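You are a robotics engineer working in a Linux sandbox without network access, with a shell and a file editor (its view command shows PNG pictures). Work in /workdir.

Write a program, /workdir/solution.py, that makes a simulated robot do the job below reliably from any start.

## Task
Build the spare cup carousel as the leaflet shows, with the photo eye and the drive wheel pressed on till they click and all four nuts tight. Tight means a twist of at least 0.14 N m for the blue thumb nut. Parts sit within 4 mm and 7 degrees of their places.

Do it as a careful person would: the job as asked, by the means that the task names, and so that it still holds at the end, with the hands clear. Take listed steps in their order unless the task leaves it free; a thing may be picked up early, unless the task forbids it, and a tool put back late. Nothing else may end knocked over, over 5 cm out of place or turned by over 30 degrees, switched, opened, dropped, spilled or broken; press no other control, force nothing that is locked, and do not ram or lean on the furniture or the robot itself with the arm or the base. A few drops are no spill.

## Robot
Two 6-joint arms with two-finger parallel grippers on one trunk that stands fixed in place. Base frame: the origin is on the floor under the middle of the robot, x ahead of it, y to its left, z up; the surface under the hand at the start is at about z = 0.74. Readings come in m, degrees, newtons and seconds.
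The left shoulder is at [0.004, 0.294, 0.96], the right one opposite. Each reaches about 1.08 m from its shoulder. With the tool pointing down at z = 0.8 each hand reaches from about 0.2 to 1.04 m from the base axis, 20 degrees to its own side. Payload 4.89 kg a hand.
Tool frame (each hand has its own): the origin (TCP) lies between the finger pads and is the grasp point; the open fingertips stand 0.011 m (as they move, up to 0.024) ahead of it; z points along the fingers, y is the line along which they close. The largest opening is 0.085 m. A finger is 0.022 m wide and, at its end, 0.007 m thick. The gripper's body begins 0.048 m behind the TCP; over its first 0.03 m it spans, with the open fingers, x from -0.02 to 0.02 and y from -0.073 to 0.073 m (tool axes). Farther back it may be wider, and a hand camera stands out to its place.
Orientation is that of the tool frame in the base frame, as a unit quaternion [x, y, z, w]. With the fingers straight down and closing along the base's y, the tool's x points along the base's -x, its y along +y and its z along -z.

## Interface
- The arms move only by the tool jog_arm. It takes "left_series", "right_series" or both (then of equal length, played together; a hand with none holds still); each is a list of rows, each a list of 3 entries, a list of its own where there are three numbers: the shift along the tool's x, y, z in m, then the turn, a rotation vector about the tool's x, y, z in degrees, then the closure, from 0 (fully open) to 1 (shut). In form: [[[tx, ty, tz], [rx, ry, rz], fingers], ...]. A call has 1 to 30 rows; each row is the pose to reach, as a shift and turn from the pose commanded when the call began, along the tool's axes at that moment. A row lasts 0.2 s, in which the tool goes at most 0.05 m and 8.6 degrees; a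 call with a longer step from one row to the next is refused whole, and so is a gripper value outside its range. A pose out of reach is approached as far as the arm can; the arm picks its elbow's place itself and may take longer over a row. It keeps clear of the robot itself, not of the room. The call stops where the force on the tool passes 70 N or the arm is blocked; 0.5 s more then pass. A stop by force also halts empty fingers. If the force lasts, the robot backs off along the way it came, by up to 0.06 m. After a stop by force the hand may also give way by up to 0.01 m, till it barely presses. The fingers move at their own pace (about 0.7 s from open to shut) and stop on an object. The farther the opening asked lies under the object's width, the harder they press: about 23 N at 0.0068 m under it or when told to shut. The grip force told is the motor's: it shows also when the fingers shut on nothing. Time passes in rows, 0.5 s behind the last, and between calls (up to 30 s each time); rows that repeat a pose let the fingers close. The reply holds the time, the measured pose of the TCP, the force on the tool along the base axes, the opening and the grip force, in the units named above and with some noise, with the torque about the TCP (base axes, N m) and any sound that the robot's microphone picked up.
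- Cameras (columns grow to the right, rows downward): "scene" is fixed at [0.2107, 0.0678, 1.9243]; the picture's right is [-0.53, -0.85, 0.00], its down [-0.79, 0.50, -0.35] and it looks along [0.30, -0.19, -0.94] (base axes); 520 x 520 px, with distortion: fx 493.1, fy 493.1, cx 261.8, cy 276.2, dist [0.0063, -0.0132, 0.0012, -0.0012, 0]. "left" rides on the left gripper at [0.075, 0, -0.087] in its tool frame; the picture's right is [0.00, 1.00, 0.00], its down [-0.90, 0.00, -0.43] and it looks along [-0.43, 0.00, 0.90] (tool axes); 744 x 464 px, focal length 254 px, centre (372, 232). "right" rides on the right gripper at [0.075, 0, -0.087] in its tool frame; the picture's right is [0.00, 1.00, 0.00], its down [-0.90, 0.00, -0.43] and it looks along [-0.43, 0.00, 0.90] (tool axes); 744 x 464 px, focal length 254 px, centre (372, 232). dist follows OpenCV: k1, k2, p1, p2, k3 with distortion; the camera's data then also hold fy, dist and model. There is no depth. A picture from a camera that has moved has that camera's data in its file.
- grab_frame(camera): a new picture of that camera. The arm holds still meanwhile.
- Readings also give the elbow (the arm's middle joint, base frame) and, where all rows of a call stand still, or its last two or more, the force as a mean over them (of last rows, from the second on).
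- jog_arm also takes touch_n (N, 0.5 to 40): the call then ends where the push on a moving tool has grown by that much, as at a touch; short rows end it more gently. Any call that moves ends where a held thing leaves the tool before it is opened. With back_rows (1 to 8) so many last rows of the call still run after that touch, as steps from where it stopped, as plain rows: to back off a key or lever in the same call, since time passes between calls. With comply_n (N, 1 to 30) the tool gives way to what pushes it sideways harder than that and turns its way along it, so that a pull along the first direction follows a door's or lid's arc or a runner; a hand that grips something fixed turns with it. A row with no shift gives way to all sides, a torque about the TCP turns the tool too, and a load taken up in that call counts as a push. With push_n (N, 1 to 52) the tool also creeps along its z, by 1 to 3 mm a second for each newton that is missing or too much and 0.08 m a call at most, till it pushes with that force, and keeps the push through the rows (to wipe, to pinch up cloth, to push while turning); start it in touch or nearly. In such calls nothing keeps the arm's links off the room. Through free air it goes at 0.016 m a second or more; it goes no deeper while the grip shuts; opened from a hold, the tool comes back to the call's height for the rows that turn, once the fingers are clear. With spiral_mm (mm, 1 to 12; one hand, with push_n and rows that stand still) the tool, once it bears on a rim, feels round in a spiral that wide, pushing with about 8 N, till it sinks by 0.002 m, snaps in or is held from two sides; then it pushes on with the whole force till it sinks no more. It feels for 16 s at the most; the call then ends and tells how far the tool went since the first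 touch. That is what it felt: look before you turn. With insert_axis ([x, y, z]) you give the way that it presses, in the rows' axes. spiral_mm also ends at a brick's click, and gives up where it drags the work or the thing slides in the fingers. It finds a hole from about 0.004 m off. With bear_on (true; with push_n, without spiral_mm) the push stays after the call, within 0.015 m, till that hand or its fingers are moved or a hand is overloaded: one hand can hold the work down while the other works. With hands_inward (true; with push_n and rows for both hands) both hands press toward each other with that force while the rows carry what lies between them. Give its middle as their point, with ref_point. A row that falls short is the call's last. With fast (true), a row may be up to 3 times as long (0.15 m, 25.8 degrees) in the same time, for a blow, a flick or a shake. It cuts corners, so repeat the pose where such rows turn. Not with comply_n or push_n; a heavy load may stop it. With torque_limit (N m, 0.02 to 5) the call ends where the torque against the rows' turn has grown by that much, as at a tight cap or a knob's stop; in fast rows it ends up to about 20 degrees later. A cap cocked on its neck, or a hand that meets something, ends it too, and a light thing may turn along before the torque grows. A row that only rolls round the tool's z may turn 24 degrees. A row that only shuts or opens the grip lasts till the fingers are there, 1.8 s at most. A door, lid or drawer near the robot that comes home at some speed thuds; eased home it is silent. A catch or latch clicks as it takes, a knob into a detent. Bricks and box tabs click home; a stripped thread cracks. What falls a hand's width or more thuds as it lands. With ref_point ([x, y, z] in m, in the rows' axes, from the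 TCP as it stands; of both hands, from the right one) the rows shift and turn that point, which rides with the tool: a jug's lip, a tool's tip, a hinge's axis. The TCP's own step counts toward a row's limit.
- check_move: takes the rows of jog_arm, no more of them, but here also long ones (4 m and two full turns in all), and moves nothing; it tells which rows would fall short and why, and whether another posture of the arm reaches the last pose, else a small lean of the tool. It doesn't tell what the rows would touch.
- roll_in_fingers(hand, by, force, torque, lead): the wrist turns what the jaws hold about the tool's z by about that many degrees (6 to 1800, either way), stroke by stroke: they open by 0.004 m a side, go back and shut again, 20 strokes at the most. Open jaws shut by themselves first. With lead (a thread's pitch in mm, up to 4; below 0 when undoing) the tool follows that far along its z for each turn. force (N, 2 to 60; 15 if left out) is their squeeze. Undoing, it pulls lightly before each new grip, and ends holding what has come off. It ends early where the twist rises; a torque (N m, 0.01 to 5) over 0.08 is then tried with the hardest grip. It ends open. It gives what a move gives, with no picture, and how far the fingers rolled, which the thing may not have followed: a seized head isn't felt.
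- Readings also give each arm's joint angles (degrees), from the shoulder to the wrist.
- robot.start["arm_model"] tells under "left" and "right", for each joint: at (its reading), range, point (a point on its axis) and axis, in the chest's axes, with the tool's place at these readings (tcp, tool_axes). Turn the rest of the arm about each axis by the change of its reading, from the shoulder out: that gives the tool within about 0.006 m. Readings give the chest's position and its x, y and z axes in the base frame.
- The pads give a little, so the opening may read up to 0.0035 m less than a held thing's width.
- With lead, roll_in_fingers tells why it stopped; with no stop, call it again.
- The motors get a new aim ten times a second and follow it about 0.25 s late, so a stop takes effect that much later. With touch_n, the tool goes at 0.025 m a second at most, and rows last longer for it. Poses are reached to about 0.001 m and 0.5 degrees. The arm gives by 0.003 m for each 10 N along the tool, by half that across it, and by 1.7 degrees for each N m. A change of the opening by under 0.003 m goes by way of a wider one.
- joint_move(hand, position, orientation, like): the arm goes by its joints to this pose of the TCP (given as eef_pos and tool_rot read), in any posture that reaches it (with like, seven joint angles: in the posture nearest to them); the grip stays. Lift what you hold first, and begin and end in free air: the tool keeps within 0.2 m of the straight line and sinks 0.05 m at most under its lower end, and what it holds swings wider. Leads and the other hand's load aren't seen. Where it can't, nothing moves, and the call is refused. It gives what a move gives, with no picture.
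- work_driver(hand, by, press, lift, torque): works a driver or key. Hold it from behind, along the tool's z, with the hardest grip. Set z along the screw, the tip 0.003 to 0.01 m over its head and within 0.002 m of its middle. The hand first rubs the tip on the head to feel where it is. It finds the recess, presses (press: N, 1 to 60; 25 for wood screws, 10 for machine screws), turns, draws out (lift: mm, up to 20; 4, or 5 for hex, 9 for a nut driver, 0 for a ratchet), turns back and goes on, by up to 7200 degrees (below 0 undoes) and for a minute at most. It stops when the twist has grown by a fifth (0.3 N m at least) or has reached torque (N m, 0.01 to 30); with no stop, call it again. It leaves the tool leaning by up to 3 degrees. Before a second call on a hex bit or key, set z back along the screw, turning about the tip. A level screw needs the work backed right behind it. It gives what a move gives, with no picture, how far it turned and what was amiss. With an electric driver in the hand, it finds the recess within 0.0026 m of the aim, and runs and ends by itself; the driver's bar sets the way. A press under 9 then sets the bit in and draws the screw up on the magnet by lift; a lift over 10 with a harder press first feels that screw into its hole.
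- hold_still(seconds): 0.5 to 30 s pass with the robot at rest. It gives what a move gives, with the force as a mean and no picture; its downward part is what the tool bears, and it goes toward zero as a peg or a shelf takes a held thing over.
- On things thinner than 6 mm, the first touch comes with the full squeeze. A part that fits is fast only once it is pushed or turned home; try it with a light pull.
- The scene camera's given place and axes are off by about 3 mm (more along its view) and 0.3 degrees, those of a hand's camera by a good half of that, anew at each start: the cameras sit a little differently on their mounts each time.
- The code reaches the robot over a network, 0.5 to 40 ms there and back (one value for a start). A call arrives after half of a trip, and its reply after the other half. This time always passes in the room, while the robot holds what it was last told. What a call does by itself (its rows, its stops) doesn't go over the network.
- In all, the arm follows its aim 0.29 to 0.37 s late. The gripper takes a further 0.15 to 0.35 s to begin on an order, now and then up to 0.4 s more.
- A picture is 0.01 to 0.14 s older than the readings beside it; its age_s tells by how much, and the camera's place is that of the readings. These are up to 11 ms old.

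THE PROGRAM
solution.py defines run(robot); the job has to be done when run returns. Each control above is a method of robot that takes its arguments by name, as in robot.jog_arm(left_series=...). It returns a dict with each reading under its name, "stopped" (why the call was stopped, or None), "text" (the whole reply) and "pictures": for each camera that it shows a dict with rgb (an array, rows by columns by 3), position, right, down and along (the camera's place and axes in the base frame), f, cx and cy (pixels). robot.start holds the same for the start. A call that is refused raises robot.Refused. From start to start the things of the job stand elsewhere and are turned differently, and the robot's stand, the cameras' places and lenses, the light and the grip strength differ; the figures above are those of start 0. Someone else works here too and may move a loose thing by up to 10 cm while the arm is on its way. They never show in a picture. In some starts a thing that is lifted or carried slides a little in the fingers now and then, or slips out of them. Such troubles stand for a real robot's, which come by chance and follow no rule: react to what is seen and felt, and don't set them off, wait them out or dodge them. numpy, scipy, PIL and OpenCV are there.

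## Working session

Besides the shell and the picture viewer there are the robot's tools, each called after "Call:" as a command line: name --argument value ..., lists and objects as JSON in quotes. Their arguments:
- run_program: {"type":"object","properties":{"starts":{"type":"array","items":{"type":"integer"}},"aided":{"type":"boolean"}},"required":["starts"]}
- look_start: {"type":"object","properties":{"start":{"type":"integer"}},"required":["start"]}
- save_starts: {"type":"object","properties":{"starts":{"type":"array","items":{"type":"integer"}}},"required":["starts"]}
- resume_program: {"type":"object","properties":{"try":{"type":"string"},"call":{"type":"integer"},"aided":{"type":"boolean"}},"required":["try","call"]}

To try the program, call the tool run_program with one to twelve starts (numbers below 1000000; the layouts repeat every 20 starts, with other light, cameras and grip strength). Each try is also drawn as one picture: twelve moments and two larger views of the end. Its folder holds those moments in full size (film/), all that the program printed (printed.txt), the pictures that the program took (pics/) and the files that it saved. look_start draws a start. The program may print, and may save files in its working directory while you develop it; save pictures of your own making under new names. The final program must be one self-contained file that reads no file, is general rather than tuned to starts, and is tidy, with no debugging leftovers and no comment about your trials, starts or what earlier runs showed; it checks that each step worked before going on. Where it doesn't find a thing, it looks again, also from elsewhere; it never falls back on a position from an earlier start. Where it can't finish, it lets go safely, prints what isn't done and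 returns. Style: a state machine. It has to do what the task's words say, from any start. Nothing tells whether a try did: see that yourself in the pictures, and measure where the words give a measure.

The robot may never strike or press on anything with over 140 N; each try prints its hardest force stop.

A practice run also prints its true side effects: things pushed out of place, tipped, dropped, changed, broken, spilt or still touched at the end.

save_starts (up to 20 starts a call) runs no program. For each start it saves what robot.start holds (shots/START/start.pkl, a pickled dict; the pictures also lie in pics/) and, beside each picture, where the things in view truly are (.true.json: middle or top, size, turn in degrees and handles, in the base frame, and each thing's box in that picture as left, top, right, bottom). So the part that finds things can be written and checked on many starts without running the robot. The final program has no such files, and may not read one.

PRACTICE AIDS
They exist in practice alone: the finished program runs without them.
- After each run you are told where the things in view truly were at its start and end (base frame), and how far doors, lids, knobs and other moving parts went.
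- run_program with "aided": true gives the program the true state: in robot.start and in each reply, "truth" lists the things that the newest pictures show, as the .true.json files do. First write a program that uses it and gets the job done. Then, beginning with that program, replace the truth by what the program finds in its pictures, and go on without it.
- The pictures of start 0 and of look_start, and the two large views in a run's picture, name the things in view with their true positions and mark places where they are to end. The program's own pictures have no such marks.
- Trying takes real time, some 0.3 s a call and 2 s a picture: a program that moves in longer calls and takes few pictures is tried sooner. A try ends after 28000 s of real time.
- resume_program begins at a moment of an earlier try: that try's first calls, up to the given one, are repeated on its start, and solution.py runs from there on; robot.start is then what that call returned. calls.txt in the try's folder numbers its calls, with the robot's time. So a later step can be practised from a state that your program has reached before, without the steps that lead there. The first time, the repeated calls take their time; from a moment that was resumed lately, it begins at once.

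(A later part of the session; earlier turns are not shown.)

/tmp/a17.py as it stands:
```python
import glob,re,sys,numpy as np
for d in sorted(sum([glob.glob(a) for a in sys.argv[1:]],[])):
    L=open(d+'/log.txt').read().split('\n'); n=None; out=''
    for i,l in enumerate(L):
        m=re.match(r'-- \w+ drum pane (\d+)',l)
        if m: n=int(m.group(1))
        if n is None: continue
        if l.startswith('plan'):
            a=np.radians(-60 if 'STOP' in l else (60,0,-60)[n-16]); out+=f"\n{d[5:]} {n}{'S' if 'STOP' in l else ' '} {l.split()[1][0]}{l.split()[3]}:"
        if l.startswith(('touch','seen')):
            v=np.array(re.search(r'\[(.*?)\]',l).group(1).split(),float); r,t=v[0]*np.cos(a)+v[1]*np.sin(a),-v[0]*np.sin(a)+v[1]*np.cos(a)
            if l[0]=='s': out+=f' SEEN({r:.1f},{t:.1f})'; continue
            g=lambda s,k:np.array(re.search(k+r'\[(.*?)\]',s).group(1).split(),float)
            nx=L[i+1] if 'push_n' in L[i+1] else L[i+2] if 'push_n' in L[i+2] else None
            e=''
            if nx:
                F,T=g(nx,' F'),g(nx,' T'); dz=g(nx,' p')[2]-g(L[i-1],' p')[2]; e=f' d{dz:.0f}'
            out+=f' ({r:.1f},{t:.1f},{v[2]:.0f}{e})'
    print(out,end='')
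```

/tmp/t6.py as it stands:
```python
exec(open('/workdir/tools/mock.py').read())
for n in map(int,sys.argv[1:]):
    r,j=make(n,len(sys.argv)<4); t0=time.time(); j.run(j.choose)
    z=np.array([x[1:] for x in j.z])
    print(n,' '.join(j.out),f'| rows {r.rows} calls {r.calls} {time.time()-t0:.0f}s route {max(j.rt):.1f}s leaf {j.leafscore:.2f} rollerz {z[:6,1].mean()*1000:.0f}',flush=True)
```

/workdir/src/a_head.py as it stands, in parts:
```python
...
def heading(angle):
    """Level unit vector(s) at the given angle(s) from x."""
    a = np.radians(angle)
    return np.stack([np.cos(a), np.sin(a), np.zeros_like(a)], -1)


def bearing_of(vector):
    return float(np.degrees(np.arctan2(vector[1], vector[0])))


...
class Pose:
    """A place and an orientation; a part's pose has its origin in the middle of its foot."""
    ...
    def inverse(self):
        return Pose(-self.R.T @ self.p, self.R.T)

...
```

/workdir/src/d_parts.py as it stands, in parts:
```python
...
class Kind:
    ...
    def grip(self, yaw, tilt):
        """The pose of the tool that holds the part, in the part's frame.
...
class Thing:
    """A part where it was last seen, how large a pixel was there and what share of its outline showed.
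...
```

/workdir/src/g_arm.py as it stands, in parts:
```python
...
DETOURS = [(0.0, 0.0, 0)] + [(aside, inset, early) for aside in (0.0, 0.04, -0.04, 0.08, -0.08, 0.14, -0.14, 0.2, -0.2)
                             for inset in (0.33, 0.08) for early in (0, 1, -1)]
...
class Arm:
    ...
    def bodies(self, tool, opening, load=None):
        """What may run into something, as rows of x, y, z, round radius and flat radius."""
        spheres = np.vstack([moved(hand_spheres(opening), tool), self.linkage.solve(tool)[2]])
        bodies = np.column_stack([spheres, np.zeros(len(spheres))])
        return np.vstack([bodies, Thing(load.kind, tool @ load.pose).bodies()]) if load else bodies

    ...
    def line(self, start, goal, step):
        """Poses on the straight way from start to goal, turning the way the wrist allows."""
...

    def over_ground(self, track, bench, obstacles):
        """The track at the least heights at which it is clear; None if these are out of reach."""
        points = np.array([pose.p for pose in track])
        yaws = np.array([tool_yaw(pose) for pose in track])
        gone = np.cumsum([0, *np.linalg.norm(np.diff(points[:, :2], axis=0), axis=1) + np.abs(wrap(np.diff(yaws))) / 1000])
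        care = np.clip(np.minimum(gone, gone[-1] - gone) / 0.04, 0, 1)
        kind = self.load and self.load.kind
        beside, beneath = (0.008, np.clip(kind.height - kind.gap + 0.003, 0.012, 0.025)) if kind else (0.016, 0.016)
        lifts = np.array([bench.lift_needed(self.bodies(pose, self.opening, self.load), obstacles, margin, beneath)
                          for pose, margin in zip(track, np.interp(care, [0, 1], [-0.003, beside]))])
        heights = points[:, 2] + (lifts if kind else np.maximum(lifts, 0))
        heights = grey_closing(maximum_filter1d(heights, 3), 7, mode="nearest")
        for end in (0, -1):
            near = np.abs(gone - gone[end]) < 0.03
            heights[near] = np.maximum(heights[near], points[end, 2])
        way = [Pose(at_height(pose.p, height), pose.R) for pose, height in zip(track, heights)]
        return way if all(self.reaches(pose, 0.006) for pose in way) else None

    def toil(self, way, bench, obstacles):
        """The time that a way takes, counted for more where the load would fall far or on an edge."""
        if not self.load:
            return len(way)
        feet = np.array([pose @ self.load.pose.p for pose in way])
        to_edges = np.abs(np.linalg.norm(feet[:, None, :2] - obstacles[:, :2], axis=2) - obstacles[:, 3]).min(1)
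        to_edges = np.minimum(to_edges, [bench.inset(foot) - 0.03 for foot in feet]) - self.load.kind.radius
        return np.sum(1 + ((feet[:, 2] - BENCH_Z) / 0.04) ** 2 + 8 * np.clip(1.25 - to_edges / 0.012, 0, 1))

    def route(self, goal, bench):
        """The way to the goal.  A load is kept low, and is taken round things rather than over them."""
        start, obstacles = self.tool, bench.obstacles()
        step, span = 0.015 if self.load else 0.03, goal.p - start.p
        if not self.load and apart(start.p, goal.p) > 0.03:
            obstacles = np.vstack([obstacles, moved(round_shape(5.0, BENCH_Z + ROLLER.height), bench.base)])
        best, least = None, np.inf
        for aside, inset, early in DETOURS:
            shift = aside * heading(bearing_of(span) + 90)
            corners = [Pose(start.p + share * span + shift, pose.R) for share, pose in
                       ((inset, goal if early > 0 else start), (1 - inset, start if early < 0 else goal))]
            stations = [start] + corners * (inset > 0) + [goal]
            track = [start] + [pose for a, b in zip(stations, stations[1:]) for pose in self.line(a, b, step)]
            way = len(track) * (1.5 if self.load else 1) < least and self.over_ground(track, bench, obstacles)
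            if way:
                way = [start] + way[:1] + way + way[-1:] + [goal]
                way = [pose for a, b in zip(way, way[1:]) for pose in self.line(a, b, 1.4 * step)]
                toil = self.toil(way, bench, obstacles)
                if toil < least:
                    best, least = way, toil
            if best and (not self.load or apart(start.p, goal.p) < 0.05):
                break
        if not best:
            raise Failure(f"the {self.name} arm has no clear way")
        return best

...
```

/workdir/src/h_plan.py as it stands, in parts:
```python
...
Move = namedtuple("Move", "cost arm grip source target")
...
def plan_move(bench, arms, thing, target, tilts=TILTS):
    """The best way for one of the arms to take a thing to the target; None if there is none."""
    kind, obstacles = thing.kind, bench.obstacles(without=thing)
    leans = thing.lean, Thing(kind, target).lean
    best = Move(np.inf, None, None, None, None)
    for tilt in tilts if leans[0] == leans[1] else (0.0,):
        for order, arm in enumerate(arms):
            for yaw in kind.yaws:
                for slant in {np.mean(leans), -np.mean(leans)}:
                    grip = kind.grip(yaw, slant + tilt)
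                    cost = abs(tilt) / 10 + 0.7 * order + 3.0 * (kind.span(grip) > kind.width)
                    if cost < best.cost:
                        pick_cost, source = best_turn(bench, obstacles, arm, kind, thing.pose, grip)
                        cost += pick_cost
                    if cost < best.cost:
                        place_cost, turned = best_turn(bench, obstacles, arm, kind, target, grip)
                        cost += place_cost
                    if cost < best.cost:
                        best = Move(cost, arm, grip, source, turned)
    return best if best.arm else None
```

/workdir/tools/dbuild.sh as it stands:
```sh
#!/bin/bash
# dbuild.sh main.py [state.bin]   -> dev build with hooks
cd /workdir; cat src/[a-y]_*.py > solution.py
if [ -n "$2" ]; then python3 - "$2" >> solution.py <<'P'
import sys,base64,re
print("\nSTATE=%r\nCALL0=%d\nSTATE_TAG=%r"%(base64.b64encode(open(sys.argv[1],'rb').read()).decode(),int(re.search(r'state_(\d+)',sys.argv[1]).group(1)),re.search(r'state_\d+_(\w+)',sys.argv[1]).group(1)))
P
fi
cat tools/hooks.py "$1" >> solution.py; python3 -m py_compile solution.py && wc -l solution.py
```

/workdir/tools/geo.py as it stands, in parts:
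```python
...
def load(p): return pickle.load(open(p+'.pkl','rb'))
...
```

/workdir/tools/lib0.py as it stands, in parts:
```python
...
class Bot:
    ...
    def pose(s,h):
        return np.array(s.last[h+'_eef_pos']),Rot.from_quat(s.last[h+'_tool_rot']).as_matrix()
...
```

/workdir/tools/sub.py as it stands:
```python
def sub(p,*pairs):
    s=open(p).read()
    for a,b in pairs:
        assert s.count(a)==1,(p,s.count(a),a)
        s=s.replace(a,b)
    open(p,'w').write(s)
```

```bash
cd /workdir && cat > /tmp/p.py <<'E'
exec(open('tools/sub.py').read())
sub('src/g_arm.py',
('''    def over_ground(self, track, bench, obstacles):
''','''    def tracks(self, start, goal, step):
        """Ways from start to goal as seen from above, the straight one first."""
        span = goal.p - start.p
        for aside, inset, early in DETOURS:
            shift = aside * heading(bearing_of(span) + 90)
            corners = [Pose(start.p + share * span + shift, pose.R) for share, pose in
                       ((inset, goal if early > 0 else start), (1 - inset, start if early < 0 else goal))]
            stations = [start] + corners * (inset > 0) + [goal]
            yield [start] + [pose for a, b in zip(stations, stations[1:]) for pose in self.line(a, b, step)]

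    def over_ground(self, track, load, bench, obstacles):
'''),
('''        kind = self.load and self.load.kind
''','''        kind, opening = (load.kind, load.kind.span(load.pose.inverse())) if load else (None, self.opening)
'''),
('''self.bodies(pose, self.opening, self.load), obstacles, margin, beneath)''','''self.bodies(pose, opening, load), obstacles, margin, beneath)'''),
('''    def toil(self, way, bench, obstacles):
''','''    def can_carry(self, load, start, goal, bench, obstacles):
        return any(self.over_ground(track, load, bench, obstacles) for track in self.tracks(start, goal, 0.015))

    def toil(self, way, bench, obstacles):
'''),
('''        step, span = 0.015 if self.load else 0.03, goal.p - start.p
''','''        step = 0.015 if self.load else 0.03
'''),
('''        for aside, inset, early in DETOURS:
            shift = aside * heading(bearing_of(span) + 90)
            corners = [Pose(start.p + share * span + shift, pose.R) for share, pose in
                       ((inset, goal if early > 0 else start), (1 - inset, start if early < 0 else goal))]
            stations = [start] + corners * (inset > 0) + [goal]
            track = [start] + [pose for a, b in zip(stations, stations[1:]) for pose in self.line(a, b, step)]
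            way = len(track) * (1.5 if self.load else 1) < least and self.over_ground(track, bench, obstacles)
''','''        for track in self.tracks(start, goal, step):
            way = len(track) * (1.5 if self.load else 1) < least and self.over_ground(track, self.load, bench, obstacles)
'''))
sub('src/h_plan.py',
('''                    if cost < best.cost:
                        best = Move(cost, arm, grip, source, turned)
''','''                    if cost < best.cost and arm.can_carry(Thing(kind, grip.inverse()), source @ grip, turned @ grip,
                                                          bench, obstacles):
                        best = Move(cost, arm, grip, source, turned)
'''))
E
python3 /tmp/p.py && tools/build.sh && (python3 /tmp/t6.py 10 12 13 > /tmp/o1 2>&1 & python3 /tmp/t6.py 14 19 15 > /tmp/o2 2>&1; wait; cat /tmp/o1 /tmp/o2 | cut -c1-400)
```

```text
2114 solution.py
The carousel is built.
10 ro ro ro ro ro roR24 be ey mo wh deL ri nuL nuL nuL nu pa* paL-12 paR12 pa | rows 2093 calls 234 67s route 2.5s leaf 1.11 rollerz 38
The carousel is built.
12 ro ro ro ro ro ro be ey mo whR12 deL ri nuL nuL nu nuR12* nu pa* paL-12 paR12 pa | rows 2066 calls 240 62s route 2.2s leaf 1.11 rollerz 35
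The carousel is built.
13 ro ro ro ro ro ro be ey mo wh deL riL nuL nuL nuL nu pa pa pa | rows 1830 calls 219 59s route 2.1s leaf 2.80 rollerz 35
The carousel is built.
14 ro ro ro ro ro ro be ey moR12* mo wh deL ri nu nuL nuL nu pa* paL-12 paR12 pa | rows 2110 calls 242 69s route 2.2s leaf 0.95 rollerz 34
The carousel is built.
19 roL roL roL roL ro roR24 be ey mo wh deL riL nuL nuL24* nuL nuL12* nuL nuR12* nuL paR12* paL paR12* paL paR12 | rows 2377 calls 276 62s route 2.3s leaf 0.88 rollerz 39
The carousel is built.
15 +nut ro ro ro ro ro ro be ey mo wh deL riL nuL nuL nuL nuL pa pa pa | rows 1869 calls 218 60s route 2.1s leaf 1.88 rollerz 37
```

```bash
cd /workdir && cat /tmp/m.py && tools/dbuild.sh /tmp/m.py
```

```text
def run(robot):
    job,state=begin(robot); drive(job,state)
2216 solution.py
```

Call:
run_program --starts '[62,74,79,73]'

```text
start 62: the program ran to its end; ended at 1474 s after 425 calls; force stops 0; side effects: none; picture: runs/020_start62/film.png
truly, at the start (base frame, m): yellow ball roller middle [0.607, -0.248, 0.76], turned -177.0 degrees; yellow ball roller middle [0.653, -0.241, 0.76], turned 167.0 degrees; yellow ball roller middle [0.643, -0.397, 0.76], turned 10.0 degrees; yellow ball roller middle [0.533, -0.101, 0.76], turned 21.0 degrees; yellow ball roller middle [0.562, -0.284, 0.76], turned -57.0 degrees; yellow ball roller middle [0.64, -0.115, 0.76], turned -163.0 degrees; ball bearing middle [0.578, -0.172, 0.747], turned 30.0 degrees; green gear motor middle [0.629, -0.064, 0.757], turned -177.0 degrees; carousel deck middle [0.722, 0.505, 0.758], turned -88.0 degrees; hub ring middle [0.802, -0.128, 0.746], turned 116.0 degrees; curved drum pane middle [0.795, -0.232, 0.825], turned 0.0 degrees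; curved drum pane middle [0.795, -0.268, 0.825], turned 0.0 degrees; curved drum pane middle [0.795, -0.304, 0.825], turned 0.0 degrees; red photo eye middle [0.512, 0.294, 0.747], turned 59.0 degrees; orange drive wheel middle [0.656, -0.182, 0.747], turned -103.0 degrees; blue thumb nut middle [0.79, -0.377, 0.747], turned -80.0 degrees
truly, at the end (base frame, m): yellow ball roller middle [0.58, 0.124, 0.772], turned 152.0 degrees; yellow ball roller middle [0.752, 0.025, 0.772], turned 55.0 degrees; yellow ball roller middle [0.637, 0.024, 0.772], turned -42.0 degrees; green gear motor middle [0.695, 0.058, 0.769], turned -90.0 degrees; carousel deck middle [0.695, 0.123, 0.796], turned -92.0 degrees; hub ring middle [0.695, 0.123, 0.801], turned 88.0 degrees; curved drum pane middle [0.758, 0.224, 0.875], turned 149.0 degrees; curved drum pane middle [0.815, 0.119, 0.875], turned 88.0 degrees; curved drum pane middle [0.752, 0.018, 0.875], turned 28.0 degrees; red photo eye middle [0.695, 0.124, 0.801], turned 44.0 degrees; blue thumb nut middle [0.662, 0.091, 0.814], turned -112.0 degrees; blue thumb nut middle [0.727, 0.089, 0.814], turned 98.0 degrees; blue thumb nut middle [0.729, 0.154, 0.814], turned 68.0 degrees; blue thumb nut middle [0.664, 0.156, 0.814], turned -53.0 degrees; box of seals middle [0.58, -0.7, 0.754], turned 6.0 degrees; box of test strips middle [0.58, -0.795, 0.752], turned -2.0 degrees
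Mishap: the thumb nut is no longer where it was
The carousel is built.

start 74: the program ran to its end; ended at 1442 s after 419 calls; force stops 0; side effects: none; picture: runs/020_start74/film.png
truly, at the start (base frame, m): yellow ball roller middle [0.672, -0.492, 0.76], turned 52.0 degrees; yellow ball roller middle [0.601, -0.361, 0.76], turned 52.0 degrees; yellow ball roller middle [0.531, -0.444, 0.76], turned 1.0 degrees; yellow ball roller middle [0.608, -0.314, 0.76], turned -74.0 degrees; yellow ball roller middle [0.604, -0.463, 0.76], turned 132.0 degrees; yellow ball roller middle [0.913, -0.345, 0.76], turned 155.0 degrees; ball bearing middle [0.555, -0.115, 0.747], turned -87.0 degrees; green gear motor middle [0.683, -0.377, 0.757], turned 85.0 degrees; carousel deck middle [0.693, 0.399, 0.758], turned 77.0 degrees; hub ring middle [0.794, -0.203, 0.746], turned 30.0 degrees; curved drum pane middle [0.795, -0.332, 0.825], turned 0.0 degrees; curved drum pane middle [0.795, -0.368, 0.825], turned 0.0 degrees; curved drum pane middle [0.795, -0.404, 0.825], turned 0.0 degrees; red photo eye middle [0.553, -0.352, 0.747], turned 124.0 degrees; orange drive wheel middle [0.587, -0.251, 0.747], turned 174.0 degrees; blue thumb nut middle [0.723, -0.473, 0.747], turned -35.0 degrees
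truly, at the end (base frame, m): yellow ball roller middle [0.637, -0.075, 0.772], turned 82.0 degrees; yellow ball roller middle [0.579, 0.024, 0.772], turned 176.0 degrees; yellow ball roller middle [0.752, -0.075, 0.772], turned -144.0 degrees; green gear motor middle [0.695, -0.042, 0.769], turned -90.0 degrees; carousel deck middle [0.694, 0.023, 0.796], turned -90.0 degrees; hub ring middle [0.694, 0.023, 0.801], turned 0.0 degrees; curved drum pane middle [0.754, 0.126, 0.875], turned 150.0 degrees; curved drum pane middle [0.753, -0.08, 0.875], turned 29.0 degrees; curved drum pane middle [0.813, 0.022, 0.875], turned 89.0 degrees; red photo eye middle [0.695, 0.024, 0.801], turned 169.0 degrees; blue thumb nut middle [0.726, -0.009, 0.814], turned -60.0 degrees; blue thumb nut middle [0.661, -0.009, 0.814], turned 157.0 degrees; blue thumb nut middle [0.727, 0.056, 0.814], turned -174.0 degrees; blue thumb nut middle [0.662, 0.056, 0.814], turned 54.0 degrees; box of seals middle [0.58, -0.8, 0.754], turned 6.0 degrees
The carousel is built.

start 79: the program ran to its end; ended at 1501 s after 436 calls; force stops 0; side effects: none; picture: runs/020_start79/film.png
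truly, at the start (base frame, m): yellow ball roller middle [0.637, -0.032, 0.76], turned 173.0 degrees; yellow ball roller middle [0.725, -0.16, 0.76], turned -167.0 degrees; yellow ball roller middle [0.587, -0.212, 0.76], turned -16.0 degrees; yellow ball roller middle [0.725, -0.314, 0.76], turned -19.0 degrees; yellow ball roller middle [1.0, -0.171, 0.76], turned -147.0 degrees; yellow ball roller middle [0.615, -0.149, 0.76], turned 142.0 degrees; ball bearing middle [0.713, -0.025, 0.747], turned -128.0 degrees; green gear motor middle [0.674, -0.215, 0.757], turned 98.0 degrees; carousel deck middle [0.737, 0.552, 0.758], turned 108.0 degrees; hub ring middle [0.866, -0.055, 0.746], turned 135.0 degrees; curved drum pane middle [0.845, -0.182, 0.825], turned 0.0 degrees; curved drum pane middle [0.845, -0.218, 0.825], turned 0.0 degrees; curved drum pane middle [0.845, -0.254, 0.825], turned 0.0 degrees; red photo eye middle [0.652, -0.294, 0.747], turned 43.0 degrees; orange drive wheel middle [0.867, -0.367, 0.747], turned -132.0 degrees; blue thumb nut middle [0.599, 0.103, 0.747], turned 57.0 degrees
truly, at the end (base frame, m): yellow ball roller middle [0.687, 0.074, 0.772], turned 11.0 degrees; yellow ball roller middle [0.803, 0.074, 0.772], turned -178.0 degrees; green gear motor middle [0.745, 0.108, 0.769], turned -90.0 degrees; carousel deck middle [0.746, 0.174, 0.796], turned -90.0 degrees; hub ring middle [0.746, 0.174, 0.801], turned 90.0 degrees; curved drum pane middle [0.806, 0.276, 0.875], turned 149.0 degrees; curved drum pane middle [0.866, 0.173, 0.875], turned 90.0 degrees; curved drum pane middle [0.804, 0.07, 0.875], turned 30.0 degrees; red photo eye middle [0.745, 0.174, 0.801], turned 28.0 degrees; blue thumb nut middle [0.713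, 0.206, 0.814], turned 0.0 degrees; blue thumb nut middle [0.778, 0.141, 0.814], turned -147.0 degrees; blue thumb nut middle [0.779, 0.206, 0.814], turned -120.0 degrees; blue thumb nut middle [0.713, 0.141, 0.814], turned 165.0 degrees; box of seals middle [0.63, -0.65, 0.754], turned 6.0 degrees; box of test strips middle [0.63, -0.745, 0.752], turned -2.0 degrees
Mishap: the ball roller is no longer where it was
The carousel is built.

start 73: the program ran to its end; ended at 1438 s after 428 calls; force stops 0; side effects: none; picture: runs/020_start73/film.png
truly, at the start (base frame, m): yellow ball roller middle [0.471, -0.378, 0.76], turned -108.0 degrees; yellow ball roller middle [0.507, -0.145, 0.76], turned -146.0 degrees; yellow ball roller middle [0.552, -0.529, 0.76], turned 32.0 degrees; yellow ball roller middle [0.48, -0.476, 0.76], turned -69.0 degrees; yellow ball roller middle [0.841, -0.404, 0.76], turned -179.0 degrees; yellow ball roller middle [0.513, -0.279, 0.76], turned 76.0 degrees; ball bearing middle [0.43, -0.088, 0.747], turned 133.0 degrees; green gear motor middle [0.558, -0.207, 0.757], turned 25.0 degrees; carousel deck middle [0.595, 0.361, 0.758], turned -85.0 degrees; hub ring middle [0.705, -0.21, 0.746], turned -64.0 degrees; curved drum pane middle [0.695, -0.332, 0.825], turned 0.0 degrees; curved drum pane middle [0.695, -0.368, 0.825], turned 0.0 degrees; curved drum pane middle [0.695, -0.404, 0.825], turned 0.0 degrees; red photo eye middle [0.49, -0.205, 0.747], turned -155.0 degrees; orange drive wheel middle [0.573, -0.314, 0.747], turned -74.0 degrees; blue thumb nut middle [0.866, -0.242, 0.747], turned 98.0 degrees
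truly, at the end (base frame, m): yellow ball roller middle [0.537, -0.075, 0.772], turned 68.0 degrees; yellow ball roller middle [0.48, 0.024, 0.772], turned -9.0 degrees; yellow ball roller middle [0.653, -0.076, 0.772], turned 150.0 degrees; green gear motor middle [0.595, -0.042, 0.769], turned -90.0 degrees; carousel deck middle [0.595, 0.026, 0.796], turned -90.0 degrees; hub ring middle [0.595, 0.025, 0.801], turned 0.0 degrees; curved drum pane middle [0.655, -0.078, 0.875], turned 30.0 degrees; curved drum pane middle [0.715, 0.026, 0.875], turned 90.0 degrees; curved drum pane middle [0.654, 0.129, 0.875], turned 150.0 degrees; red photo eye middle [0.595, 0.024, 0.801], turned -125.0 degrees; blue thumb nut middle [0.628, -0.007, 0.814], turned 53.0 degrees; blue thumb nut middle [0.563, -0.007, 0.814], turned -119.0 degrees; blue thumb nut middle [0.563, 0.058, 0.814], turned -99.0 degrees; blue thumb nut middle [0.628, 0.058, 0.814], turned 161.0 degrees; box of seals middle [0.48, -0.8, 0.754], turned 6.0 degrees
Mishap: the ball roller slipped out of the fingers
Mishap: the thumb nut is no longer where it was
The carousel is built.
```

```bash
cd /workdir; for s in 62 74 79 73; do echo == $s; tools/sum.sh runs/020_start$s | cut -c1-200; done; python3 /tmp/a17.py 'runs/020*'
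```

```text
== 62
 s[1.5 -0.7 0] 2.0 0.58 cal0.99 ddeck NONE ddeck NONE cal0.99
roll0 l0 (639,-116) h[0.1 -0.2 0]0.72 t[-0.3 -0.5 0.3] s[0.6 -0.5 0] 0.0 0.58
roll1 l0 (532,-101) h[0.7 -0.4 0]0.65 t[-0.5 -0.2 0.2] s[0.9 0.3 0] 0.0 0.64
roll2 l0 (653,-244) h[0.3 -0.2 0]0.69 t[-0.4 -0.6 10.7] s[0.3 -0.3 0] 0.0 0.58
roll3 l0 (607,-247) h[0.5 0.2 0]0.91 t[0 0 0.3] s[-0.1 -0.2 0] 0.0 0.62
roll4 l0 (562,-284) h[0.8 0.3 0]0.88 t[-0.4 -0.6 0.2] s[0.6 -1.2 0] 0.0 0.59
roll5 r0 (644,-398) h[1.2 0.2 0]0.88 t[-0.1 0.8 0.3] s[0.4 0.8 0] 0.0 0.7
bear6 r0 (578,-171) h[0.1 0.2 0]0.92 t[0 0.1 14.3] s[0.1 -0.2 0] 0.0 1.0
eye7 r0 (512,293) h[0.6 0.2 0]0.83 (snap) t[-0.5 -0.3 0.1] s[0 0.1 0] 0.0 0.95
moto8 r0 (630,-65) h[-2 1 0]0.52 t[0.5 0.3 7.6] s[0.1 0.1 0] -0.1 0.87
whee9 r0 (655,-183) h[-0.1 0.6 0]0.99 t[0.7 -0.1 7.7] (snap) s[0.3 0.1 0] 0.0 0.95
deck10 l0 (725,505) h[0.2 -0.4 -1][-0.1 -0.2 0.4]0.68 t[-0.3 0.9 0.8] s[0 0 0] -0.0 0.65
ring11 l0 (802,-130) h[-0.3 -0.2 -0.3][-0.1 0 -0.6]1.0 t[0.5 0.5 9.1] s[0.3 0 0] -0.1 0.91
nut12 l0 (588,303) h[-0.2 0.1 0]0.62 t[0.6 -0.2 6.3] r720 r720 r618 s[0 0 0] 0.0 0.97
nut13 l0 (868,10) h[0.4 -0.3 0]0.75 t[0.2 -0.4 6.5] r720 r720 r630 s[0.2 0 0] 0.0 0.99
nut14 l0 (587,-168) FAIL the thumb nut is no longer where it was <search>
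nut14 r0 (789,-377) h[0.1 0.1 0]0.73 t[1 0.5 5.8] r720 r720 r607 s[0.2 0 0] 0.0 0.88
nut15 r12 (974,-279) 0S [855.3 -105.5 740]
nut15 r0 (856,-104) h[-0.2 0.1 0]0.59 t[0.8 0 5.9] r720 r720 r618 s[0.2 0.1 0] 0.0 0.81 <turn_deck> d-1.9 0.9
pane16 r0 (795,-241) 0S [754.2 10.2 795] h[0.5 -0.5 -1.3][0.4 0 -0.8]0.82 d-2.0 0.94 t[0.2 -0.5 1.4]
pane16 l0 (753,10) h[-1.8 1.2 -0.7][-0.4 -0.2 0.9]0.77 d-1.9 0.87 t[0.8 0 0.8] d-1.9 0.9 s[-0.5 0.2 0] 0.5 0.6
pane17 r0 (793,-276) 0S [755.1 10.4 795] h[0.6 -0.8 0.4][0.2 0.1 0.1]0.81 d-2.0 0.94 t[0.6 -1.1 -0.7]
pane17 l0 (753,10) h[0.1 -1 1.7][0.2 0 0.3]0.81 d-2.0 0.9 t[0.5 -1.1 -1.5] d-2.0 0.92 s[-0.4 -1.1 0] 0.1 0.77
pane18 r0 (793,-312) h[0.6 -0.3 -1.8][-0.3 -0.1 -0.2]0.81 d-1.9 0.94 t[0.7 1 20.2] d-1.8 0.97 s[-0.6 0.4 0] -0.1 0.6 <finish>
== 74
 s[0.9 -0.3 0] 2.0 0.63 cal0.98 ddeck NONE ddeck NONE cal0.99
roll0 r0 (607,-312) h[1.5 0.6 0]0.71 t[-0.4 0.1 0.8] s[1.2 0 0] 0.0 0.58
roll1 r0 (600,-361) h[0.6 0.2 0]0.66 t[0.4 -0.7 0.3] s[1.4 0.3 0] 0.0 0.61
roll2 r0 (530,-444) h[0.3 0.2 0]0.84 t[0.4 0.5 -0.1] s[0.8 1.1 0] 0.0 0.69
roll3 r0 (604,-463) h[-0.5 0.7 0]0.64 t[0.4 -0.1 -0.1] s[0.1 -0.2 0] 0.0 0.64
roll4 r0 (672,-493) h[0.1 -0.2 0]0.66 t[0 -0.2 -0.2] s[0 0.3 0] 0.0 0.56
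roll5 r0 (913,-343) h[1.2 0.7 0]0.72 t[0.4 0.2 11.6] s[0.6 -0.4 0] 0.0 0.64
bear6 r0 (554,-115) h[0 0.4 0]0.93 t[0 0.2 0.6] s[0.3 0.5 0] 0.0 0.98
eye7 r0 (551,-352) h[-0.6 0.7 0]0.64 t[0.1 0.3 7.3] (snap) s[0 0 0] 0.0 0.91
moto8 r12 (683,-375) 0S [668.8 -211.3 740]
moto8 r0 (668,-211) h[3.1 -1.1 0]0.36 t[-0.3 0.1 7.2] s[-0.6 -1.1 0] 0.3 0.72
whee9 r0 (586,-250) h[-0.7 0.8 0]0.86 t[0.2 0 7.6] (snap) s[0.4 0.3 0] 0.0 0.88
deck10 l0 (694,400) ddeck NONE h[-0.4 0.1 -1.6][0.4 -0.3 -0.5]0.58 t[0.9 0.1 1.2] s[-0.1 0 0] 0.0 0.66
ring11 r0 (794,-203) h[1.3 0.2 -0.5][-0.2 0 -1]0.97 t[0.2 0.5 9.1] s[0.3 0 0] -0.1 0.87
nut12 r0 (583,184) h[1.1 0.4 0]0.81 t[-0.1 0.3 6] r720 r720 r630 s[-0.1 0.4 0] 0.0 0.87
nut13 l0 (823,187) h[0.3 0 0]0.7 t[0.1 -0.3 6.1] r720 r720 r622 s[0 0.1 0] 0.0 0.93
nut14 l0 (532,-208) h[-0.1 0 0]0.74 t[0 -0.2 6] r720 r720 r600 s[0 0 0] 0.0 0.97
nut15 r0 (722,-473) h[0.2 0.5 0]0.72 t[-0.2 -0.1 5.8] r720 r720 r617 s[0 0.1 0] 0.0 0.97 <turn_deck> d-0.8 0.82
pane16 r0 (795,-340) 0S [755.8 -87.7 795] h[-0.3 0.5 -1.3][-0.3 0.2 -0.7]0.83 d-0.9 0.86 t[1.6 1.3 19.1] h[-0.5 0 1.9][0 0 -0.1]0.83 d-0.8 0.83 t[0.1 1 17.5] h[-0.1 -0.8 -0.8][0.1 -0.1 0]0.82 d-0.7 0.
pane16 l-12 (756,-86) h[-4.6 0.1 -0.6][-0.3 -1.4 1.9]0.72 d-1.0 0.92 t[0.7 -1.3 19] h[1 -0.6 0.8][0.3 0.3 -0.3]0.7 d-1.1 0.87 t[0 -1.1 18.9] h[-1.4 0.7 -0.9][-0.2 -0.5 0.2]0.73 d-1.4 0.9 t[1.2 1.7 17]
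pane17 r12 (794,-411) h[0.2 1.1 1.5][-0.3 0.3 0.9]0.65 d-1.1 0.88 t[-1.5 0.9 16.9] h[0.2 0.2 -0.5][0.1 0.5 -0.1]0.71 d-1.1 0.86 t[-0.2 0.1 16.8] h[-0.3 0 0.5][-0.1 -0.1 0.1]0.64 d-1.1 0.88 t[0.9 1.3 1
pane18 r0 (793,-375) h[0.5 0.1 0.6][-0.1 0.4 0]0.81 d-0.6 0.89 t[1.1 0 17] h[-0.9 0.5 0.2][-0.1 -0.2 -0.1]0.82 d-0.5 0.9 t[0.1 -0.6 -0.8] d-0.5 0.9 s[0.1 -0.9 0] -0.5 0.65 <finish>
== 79
 s[2.4 4.5 0] 1.8 0.62 cal0.99 ddeck NONE ddeck NONE cal1.0
roll0 l0 (635,-33) FAIL the ball roller is no longer where it was
roll0 l0 (668,10) h[1.1 0 0]0.76 t[-0.4 -0.5 0.4] s[0.4 -0.3 0] 0.0 0.56
roll1 l0 (615,-150) h[0.2 -0.1 0]0.91 t[-0.2 0 0.4] s[0.6 -0.2 0] 0.0 0.59
roll2 l0 (726,-160) h[0.2 0.6 0]0.81 t[0.3 -0.3 -0.2] s[0.3 -0.4 0] 0.0 0.61
roll3 l0 (585,-213) h[0.8 0.3 0]0.88 t[0.3 -0.4 11.3] s[0.1 0.1 0] 0.0 0.64
roll4 r0 (726,-314) h[1.1 -0.8 0]0.93 t[0.8 -0.6 0.4] s[1 -0.4 0] 0.0 0.64
roll5 r24 (1001,-171) h[-1.3 -0.5 0.6]0.88 t[0.4 0.1 11.9] s[1.4 0.4 0] 0.0 0.55
bear6 r0 (712,-26) h[-0.7 -0.7 0]0.65 t[-0.1 0 0.5] s[0.2 0 0] 0.0 0.94
eye7 r0 (652,-294) h[-0.2 -0.8 0]0.75 (snap) t[-0.2 0 0] s[0 0.4 0] 0.0 0.85
moto8 r0 (674,-215) h[2.6 0.4 0]0.82 t[0.2 0.7 0.7] s[0.2 1.4 0] -0.0 0.74
whee9 r0 (869,-367) h[1.6 0.2 0]0.96 t[0.1 0.9 8.2] (snap) s[0.1 0.8 0] 0.0 0.97
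deck10 l0 (738,551) h[0.1 -0.3 -0.8][0.1 -0.2 0]0.7 t[0.7 0.6 0.9] s[0 0 0] 0.0 0.79
ring11 l0 (866,-58) h[0 0.1 0.7][0.1 0 -0.3]1.0 t[0.4 0.3 8.5] s[0.2 -0.3 0] -0.0 0.89
nut12 l0 (607,278) h[0.6 0.2 0]0.44 t[-0.7 -0.2 5.7] r720 r720 r629 s[0.2 -0.1 0] 0.0 0.87
nut13 l0 (598,102)
nut13 l24 (598,103) 0S [575.6 64.4 739.9]
nut13 l0 (575,64) h[-0.1 0.3 0]0.7 t[-0.1 -0.9 6.1] r720 r720 r600 s[0.2 0 0] 0.0 0.76
nut14 l12 (902,54) 0S [845.4 3.7 739.9]
nut14 l0 (845,3) h[-0.4 0.2 0]0.65 t[0.2 0.3 6.2] r720 r720 r629 s[0.1 0.2 0] 0.0 0.81
nut15 r12 (995,-240) 0S [845.4 3.7 739.9]
nut15 r0 (845,2) h[1.7 -0.8 0]0.59 t[-0.2 0.8 7.8] r720 r720 r629 s[0.3 0.1 0] 0.0 0.78 <turn_deck> d-0.7 0.95
pane16 r12 (846,-192) 0S [806.8 60.7 795] h[-0.6 -0.3 1.6][0.2 -1 1.6]0.66 d-0.7 0.92 t[0.9 -0.5 -0.2]
pane16 l0 (806,61) h[0.8 0.6 3.7][0 0.7 -0.3]0.85 d-0.5 0.92 t[1.7 0.2 14] h[-0.6 -0.4 -0.8][0.3 -0.3 0]0.86 d-0.7 0.93 t[-0.3 -0.6 -2.5] d-0.8 0.97 s[-0.6 -0.1 0] -0.3 0.69
pane17 r12 (843,-226) 0S [806.8 62 795] h[1.1 0 -0.4][-0.2 0.1 1.2]0.82 d-1.0 0.93 t[-0.8 -0.1 0.1]
pane17 l0 (806,60) h[0.3 -0.3 1.5][0.3 0.2 -0.3]0.95 d-0.8 0.95 t[1.1 -0.2 -1.5] d-0.8 0.96 s[0.2 -0.4 0] 0.2 0.84
pane18 r12 (843,-261) h[1 -0.5 -2.9][-0.1 -1.4 1.2]0.66 d-0.9 0.92 t[0 0.2 4.1] d-0.6 0.94 s[-0.7 -0.2 0] -0.2 0.53 <finish>
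== 73
 s[4.6 3.1 0] 2.0 0.54 cal0.99 ddeck NONE ddeck NONE cal0.99
roll0 r0 (503,-146) h[0.3 0.3 0]0.8 t[-0.1 0.3 11.3] s[0.6 2.2 0] 0.0 0.58
roll1 r0 (512,-280) h[0.3 0.5 0]0.78 t[0.4 0.5 0.2] s[0.6 0.9 0] 0.0 0.7
roll2 r0 (469,-378) h[0.9 0.8 0]0.8 t[0.1 -0.1 12] s[0.2 0.4 0] 0.0 0.59
roll3 r0 (479,-477) h[0.9 0.2 0]0.83 t[0.3 0.7 11.4] s[0.9 0.1 0] 0.0 0.64
roll4 r0 (552,-531) FAIL the ball roller slipped out of the fingers <search>
roll4 r0 (471,-398) h[0.2 0.6 0]0.82 t[0 0.1 11.1] s[0.9 1.2 0] 0.0 0.62
roll5 r0 (839,-404) h[0.8 0.1 0]0.87 t[0.1 0.2 -0.1] s[0.9 0.3 0] 0.0 0.62
bear6 r0 (428,-87) h[0.7 0.5 0]0.87 t[-0.2 0.2 13.7] s[-0.6 -0.1 0] 0.0 1.0
eye7 r0 (489,-205) h[0.5 0.3 0]0.81 t[-0.2 0 7.3] (snap) s[0.1 0.2 0] 0.0 1.0
moto8 r0 (559,-207) h[-2.4 -0.7 0]0.53 t[0.5 0.1 7.6] s[-0.1 -0.4 0] 0.3 0.75
whee9 r0 (572,-314) h[0.9 0.9 0]0.95 (snap) t[0.2 -0.2 0.4] s[-0.3 0.7 0] 0.0 0.96
deck10 l0 (596,361) ddeck NONE h[-0.2 -0.1 3.3][0.7 -0.2 -0.5]0.66 t[-0.3 -1.1 12.8] s[0 0 0] 0.0 0.71
ring11 l0 (702,-210) h[-0.9 0.2 -0.3][0.2 0 0.9]0.96 t[-0.2 0.5 9.3] s[0 -0.2 0] 0.3 0.9
nut12 l0 (763,35) FAIL the thumb nut is no longer where it was <search>
nut12 l0 (764,36) h[0.2 0.4 0]0.72 t[0.2 0.3 6.2] r720 r720 r603 s[0 -0.1 0] 0.0 0.94
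nut13 l0 (416,133) h[-0.2 0.1 0]0.74 t[0.1 -0.6 6] r720 r720 r609 s[0.2 -0.2 0] 0.0 0.97
nut14 l0 (516,-346) h[-0.6 0.1 0]0.7 t[-0.3 -0.9 5.7] r720 r720 r619 s[0 0.1 0] 0.0 0.91
nut15 r0 (864,-244) h[-0.9 0.4 0]0.57 t[-0.2 -0.6 4.9] r720 r720 r619 s[0.1 0.2 0] 0.0 0.79 <turn_deck> d-1.0 0.88
pane16 r0 (692,-410) h[-2.1 0.3 -2.4][-0.3 -0.1 -0.6]0.74 d-1.1 0.96 t[0.1 -0.4 20.5] h[-0.6 0.3 -1.6][-0.2 -0.2 -0.4]0.76 d-1.0 0.96 t[-0.8 0.4 21.8] h[-1.3 -0.1 0.5][0.1 -0.6 0.1]0.74 d-0.8 0.95 t[0
pane17 r0 (691,-375) h[-1.1 -0.3 -0.5][0.1 -0.2 0.3]0.69 d-0.8 0.95 t[0.5 0.4 18.1] h[-0.4 0.6 -0.2][-0.3 -0.2 -0.1]0.63 d-0.7 0.95 t[0.9 0.7 18.2] h[-0.3 0.1 0.8][0 -0.1 0.2]0.6 d-0.6 0.95 t[0.6 0.5 
pane18 r0 (692,-340) h[-0.4 -0.2 1.1][-0.1 0 -0.6]0.83 d-0.4 0.94 t[0.6 -0.8 -1] d-0.4 0.96 s[0.1 0 0] 0.1 0.68 <finish>

020_start62 16S r0: (0.5,-0.1,1)
020_start62 16  l0: (0.4,-0.7,1) SEEN(-0.1,0.5)
020_start62 17S r0: (1.3,-0.0,-1)
020_start62 17  l0: (0.5,-1.1,-2) SEEN(-0.4,-1.1)
020_start62 18  r0: (-0.5,1.1,20 d-18) SEEN(-0.6,-0.3)
020_start73 16  r0: (-0.3,-0.3,20 d-0) (-0.1,0.9,22 d-0) (0.2,0.0,4 d-0) SEEN(-0.5,-0.2)
020_start73 17  r0: (0.5,0.4,18 d-0) (0.9,0.7,18 d-0) (0.6,0.5,17 d-0) (-0.8,-0.2,19 d-9) (2.5,-0.5,0) SEEN(-0.7,0.6)
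020_start73 18  r0: (1.0,0.1,-1) SEEN(0.1,0.1)
020_start74 16S r0: (-0.3,2.0,19 d-0) (-0.8,0.6,18 d-0) (1.0,-0.0,1)
020_start74 16  l-12: (-0.8,-1.3,19 d-0) (-1.0,-0.6,19 d-1) (2.1,-0.2,17 d-0) (-2.0,0.2,18 d-18) SEEN(-0.4,1.4)
020_start74 17  r12: (-1.5,0.9,17 d-0) (-0.2,0.1,17 d-0) (0.9,1.3,16 d-0) (-1.0,-0.3,16 d-17) SEEN(-0.8,-0.1)
020_start74 18  r0: (0.6,1.0,17 d-0) (0.6,-0.2,-1) SEEN(0.8,-0.4)
020_start79 16S r12: (0.9,0.5,-0)
020_start79 16  l0: (1.0,-1.4,14 d-1) (-0.7,-0.0,-2) SEEN(-0.4,0.5)
020_start79 17S r12: (-0.3,-0.7,0)
020_start79 17  l0: (1.1,-0.2,-2) SEEN(0.2,-0.4)
020_start79 18  r12: (-0.2,0.1,4 d-0) SEEN(-0.2,-0.7)
```

View /workdir/runs/020_start62/film.png

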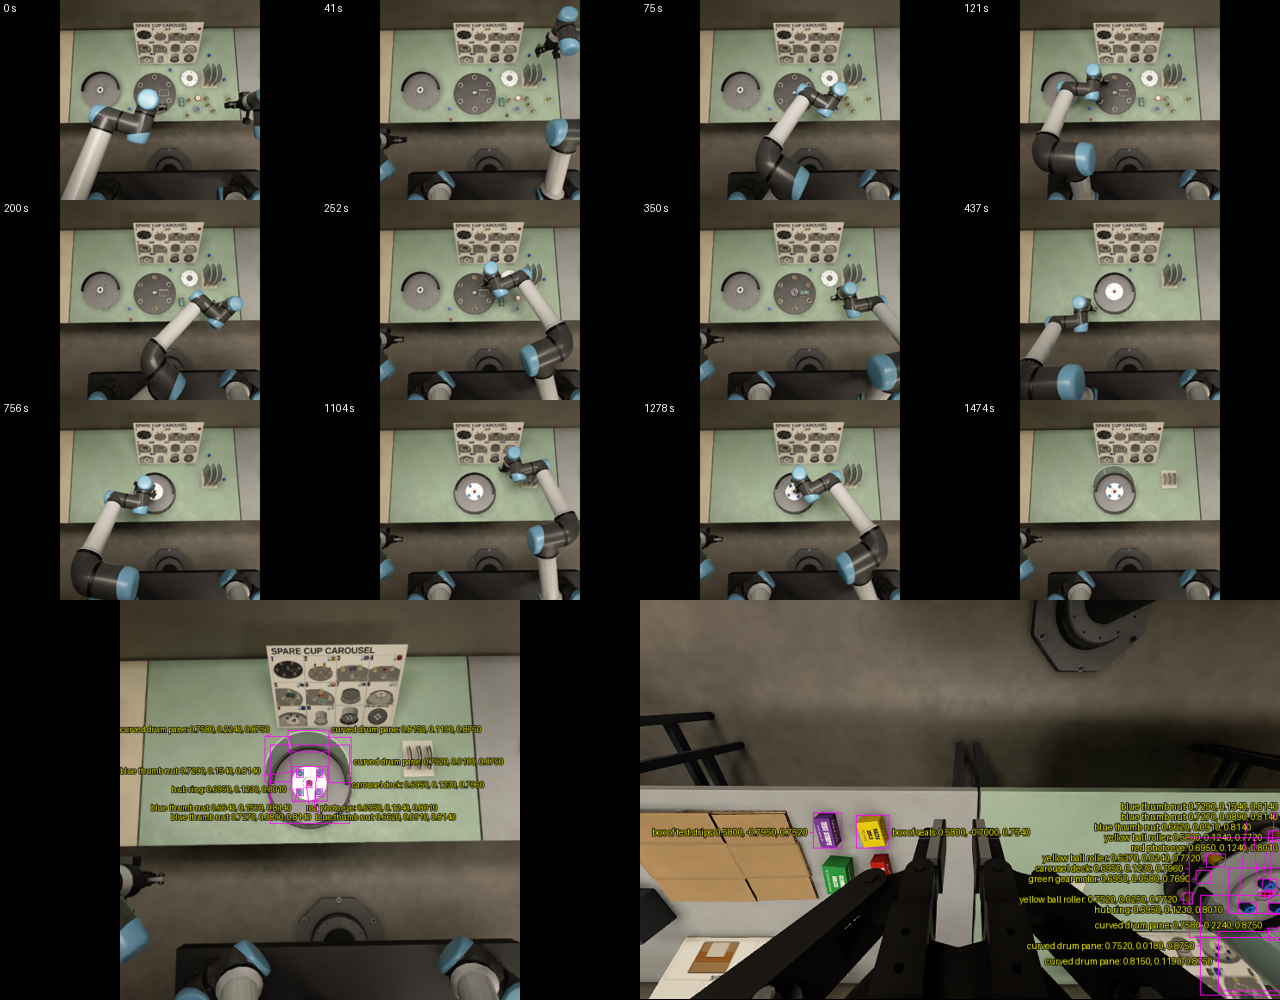

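```bash
cd /workdir && for s in 62 74 79 73; do grep -B3 -A12 -- "-- turn_deck" runs/020_start$s/log.txt | grep "^deck\|push_n" | cut -c1-150; echo; done; grep -B6 -A16 "FAIL the thumb" runs/020_start73/log.txt | cut -c1-140; sed -n '/-- survey/,/-- choose/p' runs/020_start62/log.txt | grep nut
```

```text
deck [-0.2  0.6  0. ] yaw -11.3 0.77
  #341 1291s jog_ r n10 {'push_n': 6} p[605.4 140.3 818.8] F[-0.5 -1.   5. ] T[-0.02  0.03 -0.02] w0.0 g33 
  #342 1295s jog_ r n16 {'push_n': 6} p[604.  123.2 818.8] F[-0.5  2.8  4.6] T[0.08 0.03 0.  ] w0.0 g33 
deck [ 0.6 -1.5  0. ] yaw -1.9 0.9

deck [-1.8  0.6  0. ] yaw -8.8 0.74
  #298 1214s jog_ r n10 {'push_n': 6} p[604.3  37.9 818.6] F[-2.  -1.5  6.6] T[-0.02  0.01 -0.02] w0.0 g25 
  #299 1217s jog_ r n13 {'push_n': 6} p[602.8  23.4 818.8] F[1.1 2.9 6.7] T[ 0.06  0.03 -0.04] w0.0 g25 
deck [ 1.2 -0.7  0. ] yaw -0.8 0.82

deck [-0.5 -1.2  0. ] yaw -11.0 0.78
  #343 1301s jog_ r n10 {'push_n': 6} p[656.2 189.9 818.7] F[-0.4 -1.   6.1] T[-0.02  0.03  0.01] w0.0 g29 
  #344 1304s jog_ r n15 {'push_n': 6} p[653.7 171.6 818.8] F[-0.2  0.4  6.9] T[ 0.01  0.05 -0.04] w0.0 g29 
deck [ 1.2 -1.   0. ] yaw -0.7 0.95

deck [ 0.1 -1.1  0. ] yaw -7.5 0.74
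  #331 1244s jog_ r n10 {'push_n': 6} p[503.5  36.2 818.8] F[-1.4 -1.1  7.5] T[ 0.    0.07 -0.02] w0.0 g25 
  #332 1247s jog_ r n12 {'push_n': 6} p[503.1  23.3 818.9] F[-0.1  1.9  5.7] T[ 0.05 -0.07  0.  ] w0.0 g24 
deck [ 0.6 -1.3  0. ] yaw -1.0 0.88
deck [ 1.  -0.3  0. ] yaw 4.2 0.95
  #407 1396s jog_ r n10 {'push_n': 6} p[504.7  17.4 818.9] F[-1.5 -1.7  6.8] T[-0.03  0.03 -0.02] w0.2 g24 
  #408 1398s jog_ r n9 {'push_n': 6} p[504.5  25.8 818.9] F[-1.5 -1.6  4.5] T[-0.04  0.06  0.03] w0.2 g24 
deck [0.4 0.4 0. ] yaw -0.3 0.88

-- choose thumb nut 12 wall 6871
plan left tilt 0 cost 1.45 from [763.7  35.7 740. ] lean 0 FINAL
-- approach thumb nut 12
  #227 454s jog_ l n2  p[596.1 -14.9 883. ] F[-0.1 -0.2  0.2] T[0.   0.02 0.01] w39.0 g0 
  #228 457s jog_ l n12  p[762.3  35.2 798.6] F[ 0.3  0.1 -0.7] T[0.03 0.02 0.  ] w39.0 g0 
  #229 PIC left
FAIL the thumb nut is no longer where it was
-- recover thumb nut 12
  #230 458s jog_ l n2  p[762.   35.1 798.1] F[ 0.3 -0.2  0.4] T[ 0.04  0.05 -0.01] w39.0 g0 
  #231 460s jog_ l n5  p[762.3  35.6 837.8] F[ 0.4 -0.2  0.6] T[0.   0.03 0.02] w39.0 g0 
-- choose thumb nut 12 wall 6880
-- search thumb nut 12
  #232 462s jog_ l n2  p[762.3  35.5 837.8] F[ 0.8 -0.2 -0.4] T[ 0.03 -0.01 -0.04] w85.0 g0 
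  #233 465s jog_ l n11  p[762.8  35.7 931.7] F[-0.7 -0.5 -0.2] T[ 0.   -0.02 -0.03] w85.0 g0 
  #234 PIC left
missing [] []
-- choose thumb nut 12 wall 6885
-- inspect thumb nut 12
  #235 466s jog_ l n2  p[762.8  35.6 931.7] F[-1.1  0.2  0.3] T[ 0.01  0.   -0.01] w39.6 g0 
  #236 471s jog_ l n21  p[765.   36.5 807.2] F[-0.5 -0.4  0.9] T[0.06 0.04 0.  ] w39.6 g0 
  #237 PIC left
  #238 476s jog_ l n22  p[763.8  33.8 808.1] F[-1.   0.1  0.8] T[-0.01 -0.01  0.02] w39.6 g0 
  #239 PIC left
     thumb nut [ 973.6 -280.   740. ] 0 1.5 0.96
     thumb nut [ 791.  -376.5  740. ] 0 1.3 0.99
     thumb nut [868.7  10.6 740. ] 0 1.0 0.9
     thumb nut [588.4 304.  740. ] 0 0.9 0.9
```

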